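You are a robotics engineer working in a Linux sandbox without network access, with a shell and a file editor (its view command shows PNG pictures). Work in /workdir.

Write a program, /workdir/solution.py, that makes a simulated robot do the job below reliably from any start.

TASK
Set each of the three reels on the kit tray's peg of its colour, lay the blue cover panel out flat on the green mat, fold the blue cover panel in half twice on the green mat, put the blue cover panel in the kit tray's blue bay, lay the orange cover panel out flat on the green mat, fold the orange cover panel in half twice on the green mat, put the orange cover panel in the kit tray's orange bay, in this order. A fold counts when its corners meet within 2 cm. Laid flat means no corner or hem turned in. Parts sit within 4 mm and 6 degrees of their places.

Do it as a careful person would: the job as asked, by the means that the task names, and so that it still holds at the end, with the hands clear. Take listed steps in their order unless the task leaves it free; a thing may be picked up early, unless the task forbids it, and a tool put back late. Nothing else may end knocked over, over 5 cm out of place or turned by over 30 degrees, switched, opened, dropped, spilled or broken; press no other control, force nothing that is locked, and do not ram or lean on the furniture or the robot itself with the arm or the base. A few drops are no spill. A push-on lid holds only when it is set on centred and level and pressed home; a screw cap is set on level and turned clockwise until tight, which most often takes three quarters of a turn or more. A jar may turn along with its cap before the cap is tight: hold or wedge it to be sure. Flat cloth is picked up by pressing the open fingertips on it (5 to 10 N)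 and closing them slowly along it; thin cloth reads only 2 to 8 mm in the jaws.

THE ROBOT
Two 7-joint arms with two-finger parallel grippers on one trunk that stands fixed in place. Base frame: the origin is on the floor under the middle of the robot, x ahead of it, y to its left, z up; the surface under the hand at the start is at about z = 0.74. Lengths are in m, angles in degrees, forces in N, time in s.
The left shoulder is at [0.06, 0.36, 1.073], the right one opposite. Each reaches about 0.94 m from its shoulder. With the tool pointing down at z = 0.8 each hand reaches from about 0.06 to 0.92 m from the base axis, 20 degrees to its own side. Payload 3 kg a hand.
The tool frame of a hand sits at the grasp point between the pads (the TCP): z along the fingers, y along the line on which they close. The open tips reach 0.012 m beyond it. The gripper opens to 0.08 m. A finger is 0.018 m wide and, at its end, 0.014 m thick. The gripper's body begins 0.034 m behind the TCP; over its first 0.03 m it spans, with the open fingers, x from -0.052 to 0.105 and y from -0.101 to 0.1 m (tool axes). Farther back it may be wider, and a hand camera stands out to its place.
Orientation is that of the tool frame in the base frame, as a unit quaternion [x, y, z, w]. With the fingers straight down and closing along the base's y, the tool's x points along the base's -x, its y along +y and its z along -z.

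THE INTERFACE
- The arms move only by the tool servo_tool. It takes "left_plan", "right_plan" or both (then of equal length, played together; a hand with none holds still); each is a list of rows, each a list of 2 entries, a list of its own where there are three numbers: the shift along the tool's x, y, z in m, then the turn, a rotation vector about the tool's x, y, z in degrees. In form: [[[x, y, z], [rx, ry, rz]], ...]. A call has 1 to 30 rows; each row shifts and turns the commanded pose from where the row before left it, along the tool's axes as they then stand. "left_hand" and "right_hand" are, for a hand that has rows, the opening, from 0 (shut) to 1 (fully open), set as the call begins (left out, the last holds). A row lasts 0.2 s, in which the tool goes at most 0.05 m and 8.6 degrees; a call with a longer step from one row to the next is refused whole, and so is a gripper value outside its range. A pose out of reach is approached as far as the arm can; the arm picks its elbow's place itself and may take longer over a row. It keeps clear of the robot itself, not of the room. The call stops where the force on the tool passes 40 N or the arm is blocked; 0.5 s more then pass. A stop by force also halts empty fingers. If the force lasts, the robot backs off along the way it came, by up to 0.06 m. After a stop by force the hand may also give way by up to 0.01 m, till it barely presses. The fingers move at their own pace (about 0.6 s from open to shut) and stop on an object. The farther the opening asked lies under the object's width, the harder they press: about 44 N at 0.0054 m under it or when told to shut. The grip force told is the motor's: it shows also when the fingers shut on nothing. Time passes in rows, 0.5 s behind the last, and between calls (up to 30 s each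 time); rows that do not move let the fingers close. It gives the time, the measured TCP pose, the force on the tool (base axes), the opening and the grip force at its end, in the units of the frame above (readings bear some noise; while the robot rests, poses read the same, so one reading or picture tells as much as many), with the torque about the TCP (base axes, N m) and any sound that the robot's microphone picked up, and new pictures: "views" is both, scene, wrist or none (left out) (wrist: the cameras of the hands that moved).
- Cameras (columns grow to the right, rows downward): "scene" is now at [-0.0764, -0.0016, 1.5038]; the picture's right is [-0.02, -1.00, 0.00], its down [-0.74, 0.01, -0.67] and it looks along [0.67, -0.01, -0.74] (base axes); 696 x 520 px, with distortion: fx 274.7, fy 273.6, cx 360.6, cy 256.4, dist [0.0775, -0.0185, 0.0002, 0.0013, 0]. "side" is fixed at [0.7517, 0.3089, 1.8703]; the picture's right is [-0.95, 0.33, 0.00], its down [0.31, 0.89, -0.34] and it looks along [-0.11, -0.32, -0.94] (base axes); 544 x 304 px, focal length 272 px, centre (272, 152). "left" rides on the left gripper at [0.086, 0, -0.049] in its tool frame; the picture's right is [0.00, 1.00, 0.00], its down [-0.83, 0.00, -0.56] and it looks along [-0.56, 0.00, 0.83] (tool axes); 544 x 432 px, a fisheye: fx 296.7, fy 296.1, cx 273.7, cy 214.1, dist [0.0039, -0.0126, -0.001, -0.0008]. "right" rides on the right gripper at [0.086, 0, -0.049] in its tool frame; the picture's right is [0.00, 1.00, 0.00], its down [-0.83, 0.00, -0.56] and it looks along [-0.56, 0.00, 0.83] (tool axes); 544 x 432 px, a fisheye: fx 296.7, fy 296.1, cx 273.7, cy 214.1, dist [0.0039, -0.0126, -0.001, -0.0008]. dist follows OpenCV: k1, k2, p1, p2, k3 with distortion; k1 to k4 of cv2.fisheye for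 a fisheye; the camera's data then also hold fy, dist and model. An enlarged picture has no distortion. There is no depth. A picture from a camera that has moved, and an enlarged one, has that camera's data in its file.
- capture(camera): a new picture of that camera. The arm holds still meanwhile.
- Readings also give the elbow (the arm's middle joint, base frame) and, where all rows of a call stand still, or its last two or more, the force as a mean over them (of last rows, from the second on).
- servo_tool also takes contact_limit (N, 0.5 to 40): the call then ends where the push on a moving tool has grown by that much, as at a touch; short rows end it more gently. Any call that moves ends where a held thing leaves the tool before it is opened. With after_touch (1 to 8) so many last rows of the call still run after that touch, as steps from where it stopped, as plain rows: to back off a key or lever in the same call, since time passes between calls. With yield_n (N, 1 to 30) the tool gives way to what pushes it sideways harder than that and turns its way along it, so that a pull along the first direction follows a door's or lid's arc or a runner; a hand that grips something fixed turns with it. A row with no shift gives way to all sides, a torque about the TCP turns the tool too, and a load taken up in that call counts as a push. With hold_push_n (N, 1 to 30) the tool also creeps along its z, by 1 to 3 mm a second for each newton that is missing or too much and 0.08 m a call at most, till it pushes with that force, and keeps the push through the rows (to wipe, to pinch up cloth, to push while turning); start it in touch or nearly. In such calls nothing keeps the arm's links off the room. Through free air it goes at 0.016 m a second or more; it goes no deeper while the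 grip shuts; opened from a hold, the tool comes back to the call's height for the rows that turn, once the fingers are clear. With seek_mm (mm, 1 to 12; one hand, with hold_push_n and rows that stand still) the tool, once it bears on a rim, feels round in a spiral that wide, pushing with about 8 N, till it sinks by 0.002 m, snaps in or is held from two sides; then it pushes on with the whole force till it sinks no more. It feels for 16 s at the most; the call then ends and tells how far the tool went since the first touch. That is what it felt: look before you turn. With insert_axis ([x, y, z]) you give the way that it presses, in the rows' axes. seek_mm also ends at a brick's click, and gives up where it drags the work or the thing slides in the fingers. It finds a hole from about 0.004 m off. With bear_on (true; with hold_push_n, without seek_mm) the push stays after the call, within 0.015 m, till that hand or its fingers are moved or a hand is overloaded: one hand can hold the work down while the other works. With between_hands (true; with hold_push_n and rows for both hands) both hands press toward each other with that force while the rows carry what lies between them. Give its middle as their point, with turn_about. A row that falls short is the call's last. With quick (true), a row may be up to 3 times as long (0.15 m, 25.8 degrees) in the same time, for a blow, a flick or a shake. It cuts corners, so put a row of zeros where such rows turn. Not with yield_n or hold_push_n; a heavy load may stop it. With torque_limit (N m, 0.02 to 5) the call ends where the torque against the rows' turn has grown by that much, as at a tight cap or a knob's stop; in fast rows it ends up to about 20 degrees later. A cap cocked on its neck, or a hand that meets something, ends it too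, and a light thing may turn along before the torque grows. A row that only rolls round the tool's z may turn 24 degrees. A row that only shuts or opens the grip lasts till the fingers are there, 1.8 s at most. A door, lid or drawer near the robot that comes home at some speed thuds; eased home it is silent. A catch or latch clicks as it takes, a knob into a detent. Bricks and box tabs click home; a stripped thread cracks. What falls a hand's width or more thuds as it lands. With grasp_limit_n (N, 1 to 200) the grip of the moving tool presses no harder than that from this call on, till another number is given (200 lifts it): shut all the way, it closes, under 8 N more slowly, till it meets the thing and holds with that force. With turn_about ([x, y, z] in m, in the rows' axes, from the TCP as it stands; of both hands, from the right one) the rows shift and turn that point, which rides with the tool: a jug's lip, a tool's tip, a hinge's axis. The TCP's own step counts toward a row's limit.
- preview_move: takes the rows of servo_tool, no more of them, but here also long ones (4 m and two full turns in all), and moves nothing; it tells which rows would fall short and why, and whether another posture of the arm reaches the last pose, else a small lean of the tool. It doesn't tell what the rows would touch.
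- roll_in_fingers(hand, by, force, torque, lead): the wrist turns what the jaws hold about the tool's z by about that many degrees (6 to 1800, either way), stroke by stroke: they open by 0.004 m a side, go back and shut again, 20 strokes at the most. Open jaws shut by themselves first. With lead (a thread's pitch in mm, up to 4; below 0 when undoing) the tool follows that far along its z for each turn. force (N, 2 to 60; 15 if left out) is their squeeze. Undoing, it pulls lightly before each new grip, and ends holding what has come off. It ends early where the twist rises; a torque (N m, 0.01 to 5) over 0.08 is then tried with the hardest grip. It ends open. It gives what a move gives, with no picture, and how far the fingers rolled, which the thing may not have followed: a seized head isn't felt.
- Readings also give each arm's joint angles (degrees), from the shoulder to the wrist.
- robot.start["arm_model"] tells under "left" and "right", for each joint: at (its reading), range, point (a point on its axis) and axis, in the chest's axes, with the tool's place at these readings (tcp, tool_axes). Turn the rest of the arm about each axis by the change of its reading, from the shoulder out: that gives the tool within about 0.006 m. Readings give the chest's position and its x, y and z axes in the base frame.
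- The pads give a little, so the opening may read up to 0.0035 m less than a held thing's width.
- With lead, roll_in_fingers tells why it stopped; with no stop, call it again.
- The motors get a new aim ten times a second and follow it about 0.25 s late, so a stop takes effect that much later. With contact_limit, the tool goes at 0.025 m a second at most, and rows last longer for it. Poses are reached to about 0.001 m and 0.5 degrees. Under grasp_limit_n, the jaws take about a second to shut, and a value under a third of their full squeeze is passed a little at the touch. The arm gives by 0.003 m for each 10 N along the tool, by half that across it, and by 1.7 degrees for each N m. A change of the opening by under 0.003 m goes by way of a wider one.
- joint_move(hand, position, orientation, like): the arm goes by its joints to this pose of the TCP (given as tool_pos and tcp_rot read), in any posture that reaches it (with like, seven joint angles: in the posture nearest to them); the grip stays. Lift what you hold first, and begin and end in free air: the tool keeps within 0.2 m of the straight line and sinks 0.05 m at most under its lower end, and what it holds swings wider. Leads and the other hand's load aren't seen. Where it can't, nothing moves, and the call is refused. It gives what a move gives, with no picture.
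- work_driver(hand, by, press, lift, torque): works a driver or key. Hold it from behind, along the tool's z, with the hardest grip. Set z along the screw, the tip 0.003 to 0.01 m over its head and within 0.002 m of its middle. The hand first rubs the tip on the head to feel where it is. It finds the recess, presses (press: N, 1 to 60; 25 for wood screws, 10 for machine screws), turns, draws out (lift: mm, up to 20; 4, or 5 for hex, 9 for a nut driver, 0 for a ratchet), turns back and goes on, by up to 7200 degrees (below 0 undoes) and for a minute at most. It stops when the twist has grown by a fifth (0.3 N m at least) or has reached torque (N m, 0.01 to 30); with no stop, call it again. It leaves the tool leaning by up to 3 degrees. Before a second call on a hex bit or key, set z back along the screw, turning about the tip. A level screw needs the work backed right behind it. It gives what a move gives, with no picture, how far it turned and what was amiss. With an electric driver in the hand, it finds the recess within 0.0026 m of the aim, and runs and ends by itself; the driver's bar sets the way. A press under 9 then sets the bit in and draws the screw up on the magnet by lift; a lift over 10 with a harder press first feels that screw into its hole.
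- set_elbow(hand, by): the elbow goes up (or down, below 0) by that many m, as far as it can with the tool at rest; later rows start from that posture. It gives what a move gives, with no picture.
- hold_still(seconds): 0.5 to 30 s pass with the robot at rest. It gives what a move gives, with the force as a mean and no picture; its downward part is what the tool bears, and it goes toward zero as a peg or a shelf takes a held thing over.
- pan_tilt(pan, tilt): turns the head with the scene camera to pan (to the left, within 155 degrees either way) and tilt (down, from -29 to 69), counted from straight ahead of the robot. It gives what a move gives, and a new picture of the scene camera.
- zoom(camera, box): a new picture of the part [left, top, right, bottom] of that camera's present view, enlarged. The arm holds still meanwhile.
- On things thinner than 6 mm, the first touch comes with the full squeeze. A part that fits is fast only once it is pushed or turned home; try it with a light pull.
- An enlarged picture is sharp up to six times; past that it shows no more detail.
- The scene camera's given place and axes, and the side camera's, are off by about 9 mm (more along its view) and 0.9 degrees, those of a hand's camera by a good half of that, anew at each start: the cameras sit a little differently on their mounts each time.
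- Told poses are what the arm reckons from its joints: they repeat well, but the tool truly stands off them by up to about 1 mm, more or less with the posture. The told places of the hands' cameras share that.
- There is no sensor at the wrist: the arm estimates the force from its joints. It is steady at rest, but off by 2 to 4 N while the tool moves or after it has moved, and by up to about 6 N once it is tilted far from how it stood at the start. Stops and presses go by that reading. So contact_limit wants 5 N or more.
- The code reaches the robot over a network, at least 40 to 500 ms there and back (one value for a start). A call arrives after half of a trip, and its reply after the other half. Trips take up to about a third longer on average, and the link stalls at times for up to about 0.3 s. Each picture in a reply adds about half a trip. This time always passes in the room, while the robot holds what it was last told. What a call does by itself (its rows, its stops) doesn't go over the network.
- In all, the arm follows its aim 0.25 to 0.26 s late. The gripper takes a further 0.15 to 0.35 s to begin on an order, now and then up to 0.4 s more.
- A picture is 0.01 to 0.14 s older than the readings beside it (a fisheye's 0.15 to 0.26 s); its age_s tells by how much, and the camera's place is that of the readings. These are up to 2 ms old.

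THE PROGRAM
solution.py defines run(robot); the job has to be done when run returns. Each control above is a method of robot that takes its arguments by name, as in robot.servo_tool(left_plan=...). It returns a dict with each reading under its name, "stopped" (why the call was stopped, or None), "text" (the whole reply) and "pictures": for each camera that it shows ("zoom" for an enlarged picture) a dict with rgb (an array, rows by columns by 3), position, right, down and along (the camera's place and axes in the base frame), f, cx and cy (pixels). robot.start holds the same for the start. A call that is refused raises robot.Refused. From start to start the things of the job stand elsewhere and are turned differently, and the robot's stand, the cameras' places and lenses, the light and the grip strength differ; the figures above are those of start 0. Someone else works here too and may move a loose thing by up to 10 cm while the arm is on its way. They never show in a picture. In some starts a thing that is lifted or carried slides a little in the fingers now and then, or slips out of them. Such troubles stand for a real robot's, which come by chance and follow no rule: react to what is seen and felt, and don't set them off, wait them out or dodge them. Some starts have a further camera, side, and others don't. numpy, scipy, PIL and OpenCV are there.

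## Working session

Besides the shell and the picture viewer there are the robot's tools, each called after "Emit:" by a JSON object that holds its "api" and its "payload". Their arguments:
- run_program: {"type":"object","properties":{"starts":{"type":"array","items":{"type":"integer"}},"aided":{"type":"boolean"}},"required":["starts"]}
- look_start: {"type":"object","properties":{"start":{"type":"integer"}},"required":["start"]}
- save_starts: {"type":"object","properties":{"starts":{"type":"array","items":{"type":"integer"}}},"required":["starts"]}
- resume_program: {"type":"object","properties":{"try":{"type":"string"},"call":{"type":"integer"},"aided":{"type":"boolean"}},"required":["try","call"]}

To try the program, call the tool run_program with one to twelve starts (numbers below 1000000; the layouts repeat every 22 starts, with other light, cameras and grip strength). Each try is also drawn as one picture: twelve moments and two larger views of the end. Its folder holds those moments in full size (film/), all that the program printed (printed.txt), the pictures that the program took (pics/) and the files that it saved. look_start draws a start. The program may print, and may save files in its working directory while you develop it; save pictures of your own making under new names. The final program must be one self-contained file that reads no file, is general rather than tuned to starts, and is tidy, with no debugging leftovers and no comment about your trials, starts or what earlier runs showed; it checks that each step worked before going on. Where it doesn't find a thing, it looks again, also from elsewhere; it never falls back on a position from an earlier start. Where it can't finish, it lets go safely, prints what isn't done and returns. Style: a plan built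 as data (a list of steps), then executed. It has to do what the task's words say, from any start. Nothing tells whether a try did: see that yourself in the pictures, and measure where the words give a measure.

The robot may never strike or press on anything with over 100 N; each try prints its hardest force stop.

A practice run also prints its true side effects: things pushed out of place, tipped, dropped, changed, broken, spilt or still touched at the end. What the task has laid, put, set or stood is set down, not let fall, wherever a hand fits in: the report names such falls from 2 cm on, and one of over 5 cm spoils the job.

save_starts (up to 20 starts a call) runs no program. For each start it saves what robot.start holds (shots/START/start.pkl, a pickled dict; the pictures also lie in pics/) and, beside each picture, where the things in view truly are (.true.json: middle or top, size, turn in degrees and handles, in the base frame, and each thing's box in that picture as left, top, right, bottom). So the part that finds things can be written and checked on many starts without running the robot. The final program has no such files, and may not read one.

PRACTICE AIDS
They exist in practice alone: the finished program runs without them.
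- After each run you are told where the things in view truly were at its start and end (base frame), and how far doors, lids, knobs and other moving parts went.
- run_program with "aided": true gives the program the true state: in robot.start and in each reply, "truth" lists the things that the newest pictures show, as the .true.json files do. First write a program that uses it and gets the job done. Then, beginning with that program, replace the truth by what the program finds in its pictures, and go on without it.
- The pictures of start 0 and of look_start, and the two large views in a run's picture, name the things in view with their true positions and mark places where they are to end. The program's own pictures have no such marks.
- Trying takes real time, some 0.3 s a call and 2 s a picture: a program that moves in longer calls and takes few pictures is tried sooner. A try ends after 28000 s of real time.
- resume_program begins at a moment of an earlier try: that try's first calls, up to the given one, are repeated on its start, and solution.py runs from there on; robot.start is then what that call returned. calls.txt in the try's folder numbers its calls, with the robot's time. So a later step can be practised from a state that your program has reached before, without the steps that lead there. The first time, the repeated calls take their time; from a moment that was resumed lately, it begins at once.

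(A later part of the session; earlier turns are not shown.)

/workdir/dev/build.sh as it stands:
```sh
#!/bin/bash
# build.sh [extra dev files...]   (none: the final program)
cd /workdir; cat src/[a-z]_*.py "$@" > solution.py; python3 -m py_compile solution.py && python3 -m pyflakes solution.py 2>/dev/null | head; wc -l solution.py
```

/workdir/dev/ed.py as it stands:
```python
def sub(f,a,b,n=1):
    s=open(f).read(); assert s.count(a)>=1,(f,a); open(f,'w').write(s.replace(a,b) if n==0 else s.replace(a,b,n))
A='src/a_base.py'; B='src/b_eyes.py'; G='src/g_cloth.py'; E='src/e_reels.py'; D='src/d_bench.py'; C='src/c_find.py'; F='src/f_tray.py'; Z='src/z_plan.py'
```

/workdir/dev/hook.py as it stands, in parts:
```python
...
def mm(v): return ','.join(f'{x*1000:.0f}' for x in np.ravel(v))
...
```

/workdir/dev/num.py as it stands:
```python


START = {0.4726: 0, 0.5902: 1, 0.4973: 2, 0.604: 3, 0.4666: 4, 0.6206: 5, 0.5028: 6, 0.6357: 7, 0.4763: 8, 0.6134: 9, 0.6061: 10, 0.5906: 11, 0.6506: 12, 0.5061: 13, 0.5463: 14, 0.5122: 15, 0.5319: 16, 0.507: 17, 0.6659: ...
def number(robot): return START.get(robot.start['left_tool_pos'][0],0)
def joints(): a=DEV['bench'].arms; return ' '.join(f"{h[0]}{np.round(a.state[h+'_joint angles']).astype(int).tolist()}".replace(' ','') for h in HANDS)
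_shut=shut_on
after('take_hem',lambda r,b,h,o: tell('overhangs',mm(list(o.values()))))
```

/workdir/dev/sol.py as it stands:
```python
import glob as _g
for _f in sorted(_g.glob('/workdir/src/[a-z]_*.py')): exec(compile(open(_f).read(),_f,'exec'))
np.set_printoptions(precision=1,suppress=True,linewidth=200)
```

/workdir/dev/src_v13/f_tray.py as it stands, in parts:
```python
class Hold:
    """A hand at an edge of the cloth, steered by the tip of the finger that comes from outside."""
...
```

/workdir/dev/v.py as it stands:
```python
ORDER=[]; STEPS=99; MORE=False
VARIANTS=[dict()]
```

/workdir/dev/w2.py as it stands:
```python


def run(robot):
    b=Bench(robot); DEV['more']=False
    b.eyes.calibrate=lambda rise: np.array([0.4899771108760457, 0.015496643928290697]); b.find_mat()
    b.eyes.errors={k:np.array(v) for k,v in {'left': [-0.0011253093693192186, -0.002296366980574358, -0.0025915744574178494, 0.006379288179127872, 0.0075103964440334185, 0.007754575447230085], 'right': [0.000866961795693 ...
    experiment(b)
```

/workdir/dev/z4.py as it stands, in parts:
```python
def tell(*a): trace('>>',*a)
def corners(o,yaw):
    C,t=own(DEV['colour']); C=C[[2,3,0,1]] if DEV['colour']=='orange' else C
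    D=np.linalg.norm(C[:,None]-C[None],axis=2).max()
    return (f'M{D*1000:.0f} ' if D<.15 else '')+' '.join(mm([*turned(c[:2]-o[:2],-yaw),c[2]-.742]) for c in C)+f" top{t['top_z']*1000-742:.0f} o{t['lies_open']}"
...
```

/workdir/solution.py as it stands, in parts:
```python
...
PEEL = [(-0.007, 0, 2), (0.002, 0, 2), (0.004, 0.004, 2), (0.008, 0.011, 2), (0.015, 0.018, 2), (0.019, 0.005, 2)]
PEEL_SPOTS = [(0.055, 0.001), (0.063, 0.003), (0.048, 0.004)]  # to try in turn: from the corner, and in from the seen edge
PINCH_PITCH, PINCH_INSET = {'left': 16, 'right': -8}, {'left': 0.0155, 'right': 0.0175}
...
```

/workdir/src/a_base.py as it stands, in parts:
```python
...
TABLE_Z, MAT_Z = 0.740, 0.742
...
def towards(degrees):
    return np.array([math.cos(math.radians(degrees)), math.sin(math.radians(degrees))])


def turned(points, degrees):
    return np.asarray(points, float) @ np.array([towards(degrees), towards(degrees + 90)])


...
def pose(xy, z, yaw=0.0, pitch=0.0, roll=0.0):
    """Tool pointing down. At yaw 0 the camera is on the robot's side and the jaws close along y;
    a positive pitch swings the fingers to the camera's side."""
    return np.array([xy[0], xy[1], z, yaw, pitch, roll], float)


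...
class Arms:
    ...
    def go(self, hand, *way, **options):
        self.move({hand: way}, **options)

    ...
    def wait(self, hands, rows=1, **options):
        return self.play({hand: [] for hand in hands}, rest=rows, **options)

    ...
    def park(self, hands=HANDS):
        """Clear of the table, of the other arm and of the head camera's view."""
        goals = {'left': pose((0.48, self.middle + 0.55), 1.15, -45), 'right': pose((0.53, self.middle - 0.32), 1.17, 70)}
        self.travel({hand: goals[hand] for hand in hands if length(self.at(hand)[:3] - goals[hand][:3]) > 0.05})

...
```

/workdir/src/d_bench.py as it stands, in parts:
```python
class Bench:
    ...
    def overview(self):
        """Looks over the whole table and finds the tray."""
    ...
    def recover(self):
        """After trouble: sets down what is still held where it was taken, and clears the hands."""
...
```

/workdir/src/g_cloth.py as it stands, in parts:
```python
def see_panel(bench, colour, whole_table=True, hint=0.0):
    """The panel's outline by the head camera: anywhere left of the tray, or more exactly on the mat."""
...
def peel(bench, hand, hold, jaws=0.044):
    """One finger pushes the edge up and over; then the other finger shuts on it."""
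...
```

```bash
cd /workdir && grep -vE "jm " runs/086_start16/trace.txt | sed -n '/make room/,$p' | cut -c1-230 | head -40; echo; grep -vE "jm " runs/086_start6/trace.txt | sed -n '/make room/,$p' | cut -c1-230 | head -24; echo;  grep -vE "jm " runs/086_start15/trace.txt | sed -n '/make room/,$p' | cut -c1-230 | head -16; grep -n "class Hold" -A28 src/*.py | cut -d- -f3- | head -50; sed -n 92,125p runs/086_start16/calls.txt | cut -c1-100
```

```text
[82 t151 w207] == make room for the blue panel True elbow-wall 0.14 elbowz 1.18
[83 t151 w209] see orange @151,256 yaw -5.2 size 296,347 area 0.989 diag 432,445 | F open 1.0 281,71,-2 302,412,-2 21,437,0 1,97,0 top2
[87 t160 w219] press l:195,292,11 y-5 r0.63 F3 w79.9 j6 [30]
[88 t164 w231] slid l:336,344,11 y-6 r0.77 F6 w79.9
[90 t168 w237] slide True to 292,309 -1
[91 t168 w238] see orange @293,309 yaw -6.4 size 297,348 area 0.993 diag 432,446 | F open 1.0 418,121,-2 446,462,-2 165,492,-1 138,152,0 top2
[92 t168 w240] see blue @-77,371 yaw 1.8 size 293,346 area 0.955 diag 437,403 | F open 1.0 -218,537,-20 -206,196,-6 75,202,-2 58,543,-1 top1
[96 t178 w251] press l:-10,484,12 y-88 r0.44 F5 w79.9 j6 [54]
[97 t179 w255] slid l:12,511,12 y-90 r0.47 F5 w79.9
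[99 t184 w261] slide True to -58,402 -2
[99 t184 w261] lift_corner 1
[100 t184 w263] see blue @-57,401 yaw -0.6 size 289,347 area 0.962 diag 436,421 | F open 1.0 -200,570,-2 -193,228,-2 89,226,-2 82,568,-1 top0
[105 t196 w273] press l:32,243,11 y-1 r0.47 F5 w43.7 j6 [60]
[115 t210 w297] peel TROUBLE the fingers did not get hold of the cloth l:31,248,16 y-0 r0.47 F0 w0.0
[115 t210 w297] lift_corner TROUBLE the fingers did not get hold of the cloth l:31,248,16 y-0 r0.47 F0 w0.0
[119 t217 w305] see orange @292,310 yaw -6.6 size 297,347 area 0.993 diag 432,446 | F open 1.0 418,121,-2 446,462,-2 165,492,-1 138,152,0 top2
[120 t217 w307] see blue @-56,400 yaw -0.4 size 289,346 area 0.958 diag 437,419 | F open 1.0 -200,570,-2 -192,228,-2 89,226,-2 82,568,-1 top1
[125 t228 w319] press l:24,245,11 y-0 r0.46 F3 w44.0 j6 [60]
[135 t243 w341] peel TROUBLE the fingers did not get hold of the cloth l:23,250,15 y-0 r0.46 F0 w0.0
[135 t243 w341] lift_corner TROUBLE the fingers did not get hold of the cloth l:23,250,15 y-0 r0.46 F0 w0.0
[139 t250 w350] see orange @292,310 yaw -6.6 size 297,347 area 0.994 diag 431,446 | F open 1.0 418,121,-2 446,462,-2 165,492,-1 138,152,0 top2
[140 t250 w351] see blue @-56,400 yaw -0.4 size 289,346 area 0.959 diag 437,419 | F open 1.0 -200,570,-2 -192,228,-2 89,226,-2 82,568,-1 top1
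[145 t262 w365] press l:39,247,12 y-0 r0.48 F2 w44.0 j6 [61]
[155 t276 w393] peel TROUBLE the fingers did not get hold of the cloth l:39,252,16 y-1 r0.48 F0 w0.0
[155 t276 w393] lift_corner TROUBLE the fingers did not get hold of the cloth l:39,252,16 y-1 r0.48 F0 w0.0
[159 t283 w403] see orange @292,310 yaw -6.4 size 297,348 area 0.993 diag 432,446 | F open 1.0 418,121,-2 446,462,-2 165,492,-1 138,152,0 top2
[160 t283 w405] see blue @-56,401 yaw -0.4 size 289,345 area 0.955 diag 436,417 | F open 1.0 -200,570,-2 -192,228,-2 88,227,-2 82,568,-1 top2
[165 t294 w418] press l:32,247,11 y-0 r0.47 F5 w43.7 j6 [60]
[175 t308 w449] peel TROUBLE the fingers did not get hold of the cloth l:31,252,16 y-1 r0.47 F0 w0.0
[175 t308 w449] lift_corner TROUBLE the fingers did not get hold of the cloth l:31,252,16 y-1 r0.47 F0 w0.0
[179 t315 w460] see orange @292,310 yaw -6.6 size 297,347 area 0.993 diag 432,446 | F open 1.0 418,121,-2 446,462,-2 165,492,-1 138,152,0 top2
[180 t315 w462] see blue @-56,401 yaw -0.4 size 289,346 area 0.957 diag 436,419 | F open 1.0 -200,570,-2 -192,228,-2 88,227,-2 82,568,-1 top2
[185 t327 w476] press l:24,249,12 y-0 r0.46 F5 w43.7 j6 [60]
[195 t341 w515] peel TROUBLE the fingers did not get hold of the cloth l:22,253,15 y-0 r0.46 F-0 w0.0
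[195 t341 w515] lift_corner TROUBLE the fingers did not get hold of the cloth l:22,253,15 y-0 r0.46 F-0 w0.0
[197 t344 w541] == lay the blue panel out flat on the mat False elbow-wall 0.24 elbowz 1.40

[95 t162 w233] == make room for the blue panel True elbow-wall 0.17 elbowz 1.15
[96 t162 w235] see orange @188,326 yaw -10.2 size 295,346 area 0.985 diag 431,444 | F open 1.0 304,130,-2 354,467,-2 76,516,-1 27,179,0 top2
[100 t169 w245] press l:266,302,12 y-10 r0.65 F6 w80.0 j6 [33]
[101 t172 w254] slid l:379,275,13 y-10 r0.77 F10 w80.0
[103 t176 w260] slide True to 302,298 0
[104 t176 w262] see orange @303,298 yaw -9.7 size 295,346 area 0.986 diag 431,443 | F open 1.0 418,102,-2 468,440,-2 189,487,-1 141,150,0 top3
[105 t176 w263] see blue @-86,348 yaw 8.8 size 308,353 area 0.961 diag 436,399 | F open 1.0 -219,492,-54 -193,157,-4 85,197,-2 26,533,-1 top2
[109 t184 w274] press l:-13,460,12 y9 r0.37 F7 w80.0 j6 [54]
[110 t186 w281] slid l:32,501,11 y-0 r0.42 F10 w80.0
[112 t191 w287] slide True to -58,402 -9
[112 t191 w287] lift_corner 1
[113 t191 w289] see blue @-58,401 yaw -0.2 size 290,347 area 0.940 diag 436,397 | F open 1.0 -200,568,-2 -192,227,-3 90,226,-2 81,567,-1 top0
[118 t200 w300] press r:31,245,11 y-0 r0.70 F4 w43.8 j6 [38]
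[128 t212 w325] peel TROUBLE the fingers did not get hold of the cloth r:32,249,15 y-0 r0.71 F1 w0.0
[128 t212 w325] lift_corner TROUBLE the fingers did not get hold of the cloth r:32,249,15 y-0 r0.71 F1 w0.0
[132 t218 w334] see orange @303,298 yaw -10.0 size 296,346 area 0.986 diag 430,443 | F open 1.0 418,102,-2 468,440,-2 189,487,-1 141,150,0 top3
[133 t218 w335] see blue @-58,401 yaw -0.4 size 288,347 area 0.938 diag 435,396 | F open 1.0 -200,568,-2 -191,227,-3 89,226,-2 82,567,-1 top1
[138 t228 w349] press r:22,247,12 y-1 r0.70 F4 w44.1 j6 [38]
[148 t240 w373] peel TROUBLE the fingers did not get hold of the cloth r:22,251,16 y-1 r0.70 F3 w0.0
[148 t240 w373] lift_corner TROUBLE the fingers did not get hold of the cloth r:22,251,16 y-1 r0.70 F3 w0.0
[152 t246 w383] see orange @303,298 yaw -10.0 size 296,346 area 0.986 diag 431,444 | F open 1.0 418,102,-2 468,440,-2 189,487,-1 141,150,0 top3
[153 t246 w385] see blue @-57,401 yaw -0.2 size 290,345 area 0.936 diag 435,396 | F open 1.0 -200,568,-2 -191,227,-3 89,226,-2 82,567,-1 top2
[158 t255 w397] press r:36,249,12 y-0 r0.71 F5 w43.9 j6 [39]
[168 t268 w420] peel TROUBLE the fingers did not get hold of the cloth r:35,253,15 y-0 r0.71 F1 w0.0

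[91 t186 w240] == make room for the blue panel True elbow-wall 0.24 elbowz 1.27
[92 t186 w241] see orange @170,327 yaw 6.4 size 293,346 area 0.983 diag 431,443 | F open 1.0 334,173,-2 287,510,-2 7,479,0 54,142,0 top2
[96 t197 w254] press l:284,309,13 y-174 r0.71 F4 w80.1 j6 [11]
[97 t200 w265] slid l:397,269,13 y-185 r0.83 F3 w80.1
[99 t206 w272] slide True to 292,309 -12
[100 t206 w274] see orange @272,316 yaw -3.9 size 296,347 area 0.985 diag 430,443 | F open 1.0 407,134,-2 419,476,-2 137,493,-1 125,153,0 top2
[105 t218 w290] press l:371,288,13 y-184 r0.80 F4 w80.1 j6 [25]
[106 t219 w293] slid l:388,279,13 y-186 r0.82 F6 w80.1
[108 t225 w300] slide True to 291,309 -2
[109 t225 w302] see orange @290,308 yaw -5.4 size 295,346 area 0.983 diag 430,442 | F open 1.0 419,124,-2 441,465,-2 160,490,-1 138,151,0 top3
[110 t225 w304] see blue @-82,356 yaw 9.9 size 291,347 area 0.927 diag 435,381 | F open 1.0 -222,497,-54 -185,163,-2 93,212,-2 24,546,-1 top2
[114 t236 w316] press l:-11,470,11 y10 r0.44 F6 w80.1 j6 [58]
[115 t238 w322] slid l:32,502,11 y-0 r0.49 F9 w80.1
[117 t243 w329] slide True to -58,402 -10
[117 t243 w329] lift_corner 1
[118 t243 w331] see blue @-57,401 yaw 0.2 size 290,347 area 0.936 diag 436,411 | F open 1.0 -203,569,-2 -191,228,-2 91,230,-2 79,571,-1 top0
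src/f_tray.py:3:class Hold:
    """A hand at an edge of the cloth, steered by the tip of the finger that comes from outside."""

    def __init__(self, edge, inward, yaw, pitch, floor=MAT_Z):
        self.edge, self.inward, self.yaw, self.pitch, self.floor = edge, inward, yaw, pitch, floor

    def pose(self, along, up, lean=0.0, jaws=0.0, aside=0.0):
        side = np.sign(towards(self.yaw + 90) @ towards(self.inward))
        z = self.floor + up + tip_height(self.pitch) - TIP * math.cos(math.radians(self.pitch))
        q = pose(self.edge + turned((along, aside), self.inward), z, self.yaw, self.pitch, -side * lean)
        q[:3] += attitude(q).apply((0, side * jaws / 2, -TIP))
        return q


def side_by_side(middle, inward, floor=MAT_Z):
    """Both hands' holds along one edge."""
    return {hand: Hold(middle + SIDE[hand] * SPAN / 2 * towards(inward + 90), inward, inward - 90 * SIDE[hand], SPLAY, floor)
            for hand in HANDS}


def bay_hold(bench, tray, colour, flap=0.04, diagonal=-SKEW):
    """Where a hand lets go of a folded panel that it holds that far from the corners, which go to the bay's outer wall."""
    side = np.sign(BAY_AT[colour])
    inward = tray.yaw - 90 * side
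    corner = tray.place((0, side * (TRAY_HALF[1] - 0.003))) + turned((0.024, -0.078), inward)
    return Hold(corner + flap * towards(inward + diagonal), inward + diagonal, inward + diagonal + 90, 0, BAY_Z + bench.rise(tray))


def bay_in_reach(bench, tray, colour, margin):
92 169.1 s zoom
93 173.1 s joint_move
94 174.5 s servo_tool
95 175.7 s servo_tool
96 178.0 s servo_tool
97 179.4 s servo_tool
98 180.8 s servo_tool
99 184.5 s joint_move
100 184.8 s zoom
101 186.6 s servo_tool
102 190.7 s joint_move
103 192.1 s servo_tool
104 193.3 s servo_tool
105 195.5 s servo_tool
106 196.9 s servo_tool
107 198.1 s servo_tool
108 199.5 s servo_tool
109 201.0 s servo_tool
110 202.7 s servo_tool
111 204.4 s servo_tool
112 205.6 s servo_tool
113 207.3 s servo_tool
114 208.5 s servo_tool
115 209.7 s servo_tool
116 211.1 s servo_tool
117 212.5 s servo_tool
118 216.6 s joint_move
119 216.9 s zoom
120 217.6 s zoom
121 219.3 s servo_tool
122 223.4 s joint_move
123 225.0 s servo_tool
124 226.2 s servo_tool
125 228.4 s servo_tool
```

```bash
cd /workdir && for n in 15 19 4 9 18; do echo == $n; grep -E "peel|press|see (blue|orange)" runs/086_start$n/trace.txt | grep -B2 -E "\] peel" | cut -c1-190; done; grep -n "PEEL" dev/src_v11/*.py | cut -c1-220; for n in 6 16 15 19; do echo == 083 $n; grep -E "peel|press|see (blue|orange)" runs/083_start$n/trace.txt | grep -B2 -E "\] peel" | cut -c1-190 | head -9; done
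```

```text
== 15
[118 t243 w331] see blue @-57,401 yaw 0.2 size 290,347 area 0.936 diag 436,411 | F open 1.0 -203,569,-2 -191,228,-2 91,230,-2 79,571,-1 top0
[123 t255 w342] press l:32,244,11 y0 r0.47 F2 w44.0 j6 [60]
[133 t270 w380] peel l:32,248,15 y-0 r0.47 F-0 w2.0
== 19
[105 t177 w251] see blue @-57,399 yaw 1.0 size 297,349 area 0.998 diag 436,447 | F open 1.0 -203,565,-2 -189,224,-2 93,228,-2 79,569,-1 top0
[110 t187 w258] press l:37,244,12 y1 r0.54 F6 w43.9 j6 [42]
[120 t199 w290] peel l:35,248,16 y1 r0.54 F1 w1.7
--
[249 t450 w1056] see orange @282,384 yaw -4.5 size 297,347 area 0.990 diag 432,445 | F open 1.0 416,201,-2 432,543,-2 151,563,-1 135,223,-2 top0
[254 t460 w1066] press l:192,242,12 y-5 r0.69 F3 w43.9 j6 [39]
[264 t473 w1084] peel TROUBLE the fingers did not get hold of the cloth l:192,246,16 y-4 r0.69 F0 w0.0
[268 t478 w1092] see orange @283,385 yaw -4.8 size 296,346 area 0.985 diag 431,444 | F open 1.0 415,201,-2 432,543,-2 151,563,-1 137,224,-2 top2
[273 t487 w1100] press l:200,246,12 y-5 r0.70 F4 w43.9 j6 [40]
[283 t500 w1126] peel TROUBLE the fingers did not get hold of the cloth l:202,251,16 y-5 r0.70 F1 w0.3
[287 t504 w1135] see orange @286,385 yaw -5.1 size 295,346 area 0.976 diag 427,444 | F open 1.0 412,200,-2 433,541,-2 151,564,-1 140,225,0 top11
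[292 t513 w1144] press l:191,255,12 y-5 r0.69 F5 w44.3 j6 [39]
[302 t526 w1173] peel l:192,259,15 y-5 r0.69 F-0 w1.8
== 4
[189 t340 w870] see orange @308,368 yaw -11.4 size 296,347 area 0.993 diag 433,445 | F open 1.0 418,169,-2 475,506,-2 198,560,-1 142,225,-2 top0
[194 t348 w879] press l:200,236,11 y-11 r0.64 F5 w44.2 j6 [32]
[204 t362 w906] peel l:201,240,16 y-11 r0.64 F0 w1.7
== 9
[233 t487 w1067] see orange @305,369 yaw -12.5 size 294,347 area 0.988 diag 433,444 | F open 1.0 408,169,-2 475,504,-2 200,564,-1 136,230,-2 top2
[239 t500 w1082] press l:194,242,11 y-13 r0.63 F3 w44.4 j6 [31]
[249 t515 w1111] peel l:197,246,16 y-13 r0.64 F0 w1.6
== 18
[193 t355 w904] see orange @283,371 yaw -7.2 size 296,347 area 0.994 diag 433,447 | F open 1.0 407,181,-2 441,521,-2 161,556,-1 128,217,-2 top0
[198 t364 w912] press l:185,233,11 y-7 r0.65 F5 w43.7 j6 [34]
[208 t375 w937] peel l:186,236,15 y-7 r0.65 F1 w1.6
dev/src_v11/a_base.py:38:PEEL_SINGLE = [(-0.007, 0, 2), (0.002, 0, 2), (0.004, 0.004, 2), (0.008, 0.011, 2), (0.015, 0.018, 2), (0.019, 0.005, 2)]
dev/src_v11/g_cloth.py:117:    peel(bench, {hand: hold}, PEEL_SINGLE, 0.044)
== 083 6
[117 t189 w309] see blue @-14,404 yaw -0.8 size 288,346 area 0.971 diag 435,422 | F open 1.0 -155,574,-2 -151,234,-2 131,230,-2 127,570,0 top0
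[122 t198 w319] press r:-14,242,11 y-1 r0.67 F3 w43.8 j6 [34]
[133 t209 w346] peel r:-14,247,15 y-1 r0.68 F-1 w1.7 | 338,147,-2 -4,131,-2 -2,-141,-2 338,-135,0
== 083 16
[147 t292 w426] see blue @-13,405 yaw -0.6 size 296,349 area 0.996 diag 436,448 | F open 1.0 -155,576,-2 -150,234,-2 132,230,-2 126,572,-1 top0
[152 t303 w437] press r:-12,243,11 y-1 r0.75 F1 w44.4 j6 [45]
[163 t317 w470] peel r:-12,248,15 y-0 r0.75 F-0 w1.9 | 338,147,-2 -4,131,-2 -5,-139,-2 337,-135,-1
== 083 15
[122 t268 w421] see blue @-15,404 yaw 0.8 size 289,347 area 0.988 diag 436,440 | F open 1.0 -161,571,-2 -148,230,-2 134,233,-2 121,574,-1 top0
[127 t280 w434] press r:-15,241,11 y1 r0.74 F3 w44.0 j6 [45]
[138 t295 w467] peel r:-15,246,15 y1 r0.75 F0 w1.5 | 346,142,-2 4,128,-1 4,-146,-2 345,-140,-1
== 083 19
[232 t412 w904] see orange @-14,403 yaw 0.2 size 296,346 area 0.995 diag 434,446 | F open 1.0 132,231,-2 123,573,-2 -159,573,-1 -150,232,-2 top0
[237 t422 w915] press r:-14,250,11 y0 r0.74 F3 w43.9 j6 [45]
[247 t434 w956] peel TROUBLE the fingers did not get hold of the cloth r:-14,255,16 y0 r0.74 F-1 w0.0
[251 t440 w964] see orange @-14,403 yaw 0.0 size 294,346 area 0.992 diag 434,446 | F open 1.0 132,231,-2 123,573,-2 -159,573,-1 -149,232,-2 top2
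[256 t449 w977] press r:-14,253,11 y-0 r0.74 F3 w43.9 j6 [45]
[267 t462 w1033] peel r:-14,257,15 y0 r0.75 F-2 w1.6 | -8,-142,-1 334,-137,-2 334,145,-1 -6,130,6
```

```bash
cd /workdir && echo "TUNE={}" >> dev/v.py && cat > dev/p9.py <<'EOF'

def experiment(b):
    global PEEL
    arms=b.arms; b.overview(); base=list(PEEL)
    long_=[(-0.011,0,2)]+base[1:]
    for aside,deeper,P in [(0.055,-0.003,base),(0.075,0.0,long_),(0.095,0.0,base),(0.040,0.0,long_)]:
        PEEL=P; arms.park(); sheet=see_panel(b,'blue'); inward=sheet.yaw+90
        edge = sheet.edge(sheet.corners[1] + turned((0.03, aside), inward), inward + 180)
        hand='left'; start=Hold(edge + deeper * towards(inward), inward, sheet.yaw, 0, TABLE_Z)
        tell('TRY',aside,deeper,P[0],'edge',mm(edge-b.mat))
        try:
            peel(b,hand,start); tell('OK')
            arms.go(hand, start.pose(0.02, 0.006, 10), step=0.01); arms.wait([hand], 1, jaws=0.008); b.picked.clear()
            arms.go(hand, start.pose(0.012, 0.010, 5), start.pose(-0.008, 0.02), step=0.008, jaws=0.035)
        except Trouble as e:
            tell('MISS'); b.recover()
EOF
dev/build.sh dev/hook.py dev/num.py dev/z4.py dev/v.py dev/p9.py dev/w2.py
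```

```text
1530 solution.py
```

Emit:
{"api": "resume_program", "payload": {"try": "086_start16", "call": 100, "aided": true}}

```text
start 16: the program crashed; ended at 185 s after 0 calls; force stops 0; side effects: none; picture: runs/087_start16/film.png
truly, at the start (base frame, m): kit tray middle [0.586, -0.357, 0.775], turned -98.0 degrees; orange thread reel middle [0.76, -0.068, 0.765], turned 114.0 degrees; blue thread reel middle [0.618, -0.146, 0.767], turned -35.0 degrees; elastic reel middle [0.561, 0.019, 0.759], turned -138.0 degrees; blue cover panel middle [0.42, 0.382, 0.74], its own corners [[0.272, 0.552, 0.722], [0.284, 0.211, 0.736], [0.565, 0.217, 0.74], [0.548, 0.558, 0.741]], 100% lying open; green mat top [0.49, 0.015, 0.742], turned -90.0 degrees; kit tray's blue bay top [0.472, -0.34, 0.744], turned -98.0 degrees; orange cover panel middle [0.637, 0.272, 0.741], its own corners [[0.771, 0.086, 0.74], [0.792, 0.427, 0.74], [0.511, 0.452, 0.742], [0.491, 0.112, 0.742]], 100% lying open; kit tray's orange bay top [0.7, -0.374, 0.744], turned -98.0 degrees
truly, at the end (base frame, m): kit tray middle [0.599, -0.457, 0.775], turned 83.0 degrees; orange thread reel middle [0.608, -0.381, 0.791], turned -67.0 degrees; blue thread reel middle [0.589, -0.536, 0.791], turned 146.0 degrees; elastic reel middle [0.599, -0.458, 0.783], turned 36.0 degrees; blue cover panel middle [0.439, 0.41, 0.74], its own corners [[0.29, 0.585, 0.74], [0.297, 0.243, 0.74], [0.579, 0.241, 0.74], [0.572, 0.583, 0.741]], 100% lying open; green mat top [0.49, 0.015, 0.742], turned -90.0 degrees; kit tray's blue bay top [0.713, -0.471, 0.744], turned 83.0 degrees; orange cover panel middle [0.778, 0.325, 0.74], its own corners [[0.908, 0.136, 0.74],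 [0.936, 0.477, 0.74], [0.655, 0.507, 0.741], [0.628, 0.167, 0.742]], 100% lying open; kit tray's orange bay top [0.484, -0.444, 0.744], turned 83.0 degrees
truly, parts that move: top grey cabinet drawer slides from 0 (shut) to 315 (open) mm: 0 at the start, 0 to 0 on the way, 0 at the end
Traceback (most recent call last):
  File "solution.py", line 1527, in run
    b=Bench(robot); DEV['more']=False
  File "solution.py", line 1408, in _init2
    def _init2(self,robot): _init(self,robot); DEV['bench']=self
                            ~~~~~^^^^^^^^^^^^
  File "solution.py", line 615, in __init__
    self.eyes = Eyes(self.arms)
                ~~~~^^^^^^^^^^^
  File "solution.py", line 414, in __init__
    self.wide = arms.state['pictures']['scene']
                ~~~~~~~~~~~~~~~~~~~~~~^^^^^^^^^
KeyError: 'scene'
```

```bash
cd /workdir && sed -i "s|    b=Bench(robot); DEV\['more'\]=False|    robot.start['pictures']['scene']=robot.capture(camera='scene')['pictures']['scene']\n    b=Bench(robot); DEV['more']=False|" dev/w2.py && dev/build.sh dev/hook.py dev/num.py dev/z4.py dev/v.py dev/p9.py dev/w2.py; sed -n '/class Eyes/,/def calibrate/p' src/b_eyes.py
```

```text
1531 solution.py
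class Eyes:
    """Takes pictures with the head camera and the hand cameras."""

    def __init__(self, arms):
        self.arms = arms
        self.errors = {camera: np.zeros(6) for camera in ('scene', *HANDS)}
        self.wide = arms.state['pictures']['scene']

    def camera(self, name):
        return View(self.arms.call('capture', camera=name)['pictures'][name], self.errors[name])

    def head(self, low, high):
        """An enlarged picture of that rectangle of the table."""
        spots = View(self.wide, self.errors['scene']).pixels(at_height(np.where(SQUARE > 0, high, low), MAT_Z))
        last = np.array(self.wide['rgb'].shape[1::-1]) - 1
        box = np.clip([spots.min(0) - 4, spots.max(0) + 4], 0, last)
        return View(self.arms.call('zoom', camera='scene', box=box.astype(int).ravel().tolist())['pictures']['zoom'],
                    self.errors['scene'])

    def above(self, hand, xy, height, yaw, pitch=25.0):
        """A picture from straight above a place."""
        q = pose(xy, MAT_Z + height, yaw, pitch)
        q[:3] -= attitude(q).apply(CAMERA)
        self.arms.alone(hand, q, jaws=0.08)
        return self.camera(hand)

    def calibrate(self, rise):
```

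Emit:
{"api": "resume_program", "payload": {"try": "086_start16", "call": 100, "aided": true}}

```text
start 16: the program ran to its end; ended at 321 s after 82 calls; force stops 0; side effects: none; picture: runs/088_start16/film.png
truly, at the start (base frame, m): kit tray middle [0.586, -0.357, 0.775], turned -98.0 degrees; orange thread reel middle [0.76, -0.068, 0.765], turned 114.0 degrees; blue thread reel middle [0.618, -0.146, 0.767], turned -35.0 degrees; elastic reel middle [0.561, 0.019, 0.759], turned -138.0 degrees; blue cover panel middle [0.42, 0.382, 0.74], its own corners [[0.272, 0.552, 0.722], [0.284, 0.211, 0.736], [0.565, 0.217, 0.74], [0.548, 0.558, 0.741]], 100% lying open; green mat top [0.49, 0.015, 0.742], turned -90.0 degrees; kit tray's blue bay top [0.472, -0.34, 0.744], turned -98.0 degrees; orange cover panel middle [0.637, 0.272, 0.741], its own corners [[0.771, 0.086, 0.74], [0.792, 0.427, 0.74], [0.511, 0.452, 0.742], [0.491, 0.112, 0.742]], 100% lying open; kit tray's orange bay top [0.7, -0.374, 0.744], turned -98.0 degrees
truly, at the end (base frame, m): kit tray middle [0.599, -0.457, 0.775], turned 83.0 degrees; orange thread reel middle [0.608, -0.381, 0.791], turned -67.0 degrees; blue thread reel middle [0.589, -0.536, 0.791], turned 146.0 degrees; elastic reel middle [0.599, -0.458, 0.783], turned 36.0 degrees; blue cover panel middle [0.444, 0.396, 0.741], its own corners [[0.299, 0.574, 0.74], [0.3, 0.233, 0.74], [0.577, 0.224, 0.74], [0.581, 0.564, 0.741]], 100% lying open; green mat top [0.49, 0.015, 0.742], turned -90.0 degrees; kit tray's blue bay top [0.713, -0.471, 0.744], turned 83.0 degrees; orange cover panel middle [0.778, 0.325, 0.74], its own corners [[0.908, 0.136, 0.74], [0.936, 0.477, 0.74], [0.655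, 0.507, 0.741], [0.628, 0.167, 0.742]], 100% lying open; kit tray's orange bay top [0.484, -0.444, 0.744], turned 83.0 degrees
```

```bash
cd /workdir; grep -vE "jm " runs/088_start16/trace.txt | cut -c1-200
```

```text
[2 t185 w6] see blue @-57,401 yaw -0.6 size 289,347 area 0.962 diag 436,421 | F open 1.0 -200,570,-2 -193,228,-2 89,226,-2 82,568,-1 top0
[2 t185 w6] >> TRY 0.055 -0.003 (-0.007, 0, 2) edge 31,228
[7 t198 w18] press l:31,240,12 y-1 r0.47 F3 w44.0 j6 [60]
[17 t212 w49] peel l:32,244,16 y-1 r0.47 F-1 w1.9
[17 t212 w49] >> OK
[23 t222 w66] see blue @-52,392 yaw -1.0 size 288,343 area 0.952 diag 435,422 | F open 1.0 -193,564,-2 -190,222,-2 84,217,1 88,557,-1 top11
[23 t222 w66] >> TRY 0.075 0.0 (-0.011, 0, 2) edge 9,226
[28 t233 w78] press l:9,236,11 y-1 r0.45 F4 w43.7 j6 [59]
[38 t248 w113] peel TROUBLE the fingers did not get hold of the cloth l:9,244,15 y-1 r0.45 F1 w0.0
[38 t248 w113] >> MISS
[42 t255 w123] see blue @-52,393 yaw -1.5 size 288,346 area 0.957 diag 434,419 | F open 1.0 -193,564,-2 -190,223,-2 87,216,-2 88,557,-1 top5
[42 t255 w123] >> TRY 0.095 0.0 (-0.007, 0, 2) edge -11,218
[47 t266 w133] press l:-10,232,11 y-1 r0.43 F2 w43.7 j6 [58]
[57 t280 w169] peel l:-11,236,16 y-2 r0.43 F-0 w1.9
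[57 t280 w169] >> OK
[63 t290 w189] see blue @-51,386 yaw -1.9 size 287,344 area 0.955 diag 434,424 | F open 1.0 -191,559,-2 -190,218,-2 85,209,-2 91,549,-1 top10
[63 t290 w189] >> TRY 0.04 0.0 (-0.011, 0, 2) edge 43,218
[69 t302 w203] press l:44,229,13 y-2 r0.49 F6 w43.3 j6 [54]
[79 t318 w242] peel TROUBLE the fingers did not get hold of the cloth l:44,236,15 y-2 r0.49 F0 w0.0
[79 t318 w242] >> MISS
```

```bash
cd /workdir && python3 - <<'EOF'
exec(open('dev/ed.py').read())
sub(A,"PEEL_SPOTS = [(0.055, 0.001), (0.063, 0.003), (0.048, 0.004)]  # to try in turn: from the corner, and in from the seen edge",
"# Where to try that, in turn: how far from the corner, and how far in from the edge as it is seen.\nPEEL_SPOTS = [(0.055, -0.002), (0.063, -0.005), (0.09, -0.002), (0.05, 0.001), (0.11, -0.004)]")
EOF
dev/build.sh; timeout 50 python3 dev/mock.py 6 2>&1 | tail -8; dev/build.sh; grep -nE "TUNE|DEV|trace|open\(" solution.py; cp -r src dev/src_v14
```

```text
1377 solution.py
6 mat [44.  -3.5] tray [ 16. -38.] -95 [clear 1 [ 16 -38] 109] [near 0 [ 16 -38] 109] f2 l0.28-0.60/53 r0.28-0.47/65 stow r0.42-0.70/76
    [clear 1 [ 16 -38] -106] [near 0 [ 16 -38] -106] f2 l0.28-0.60/53 r0.28-0.47/65 stow r0.42-0.75/103
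    [back 1 [ 16 -38] -95] 0.3s
1377 solution.py
```

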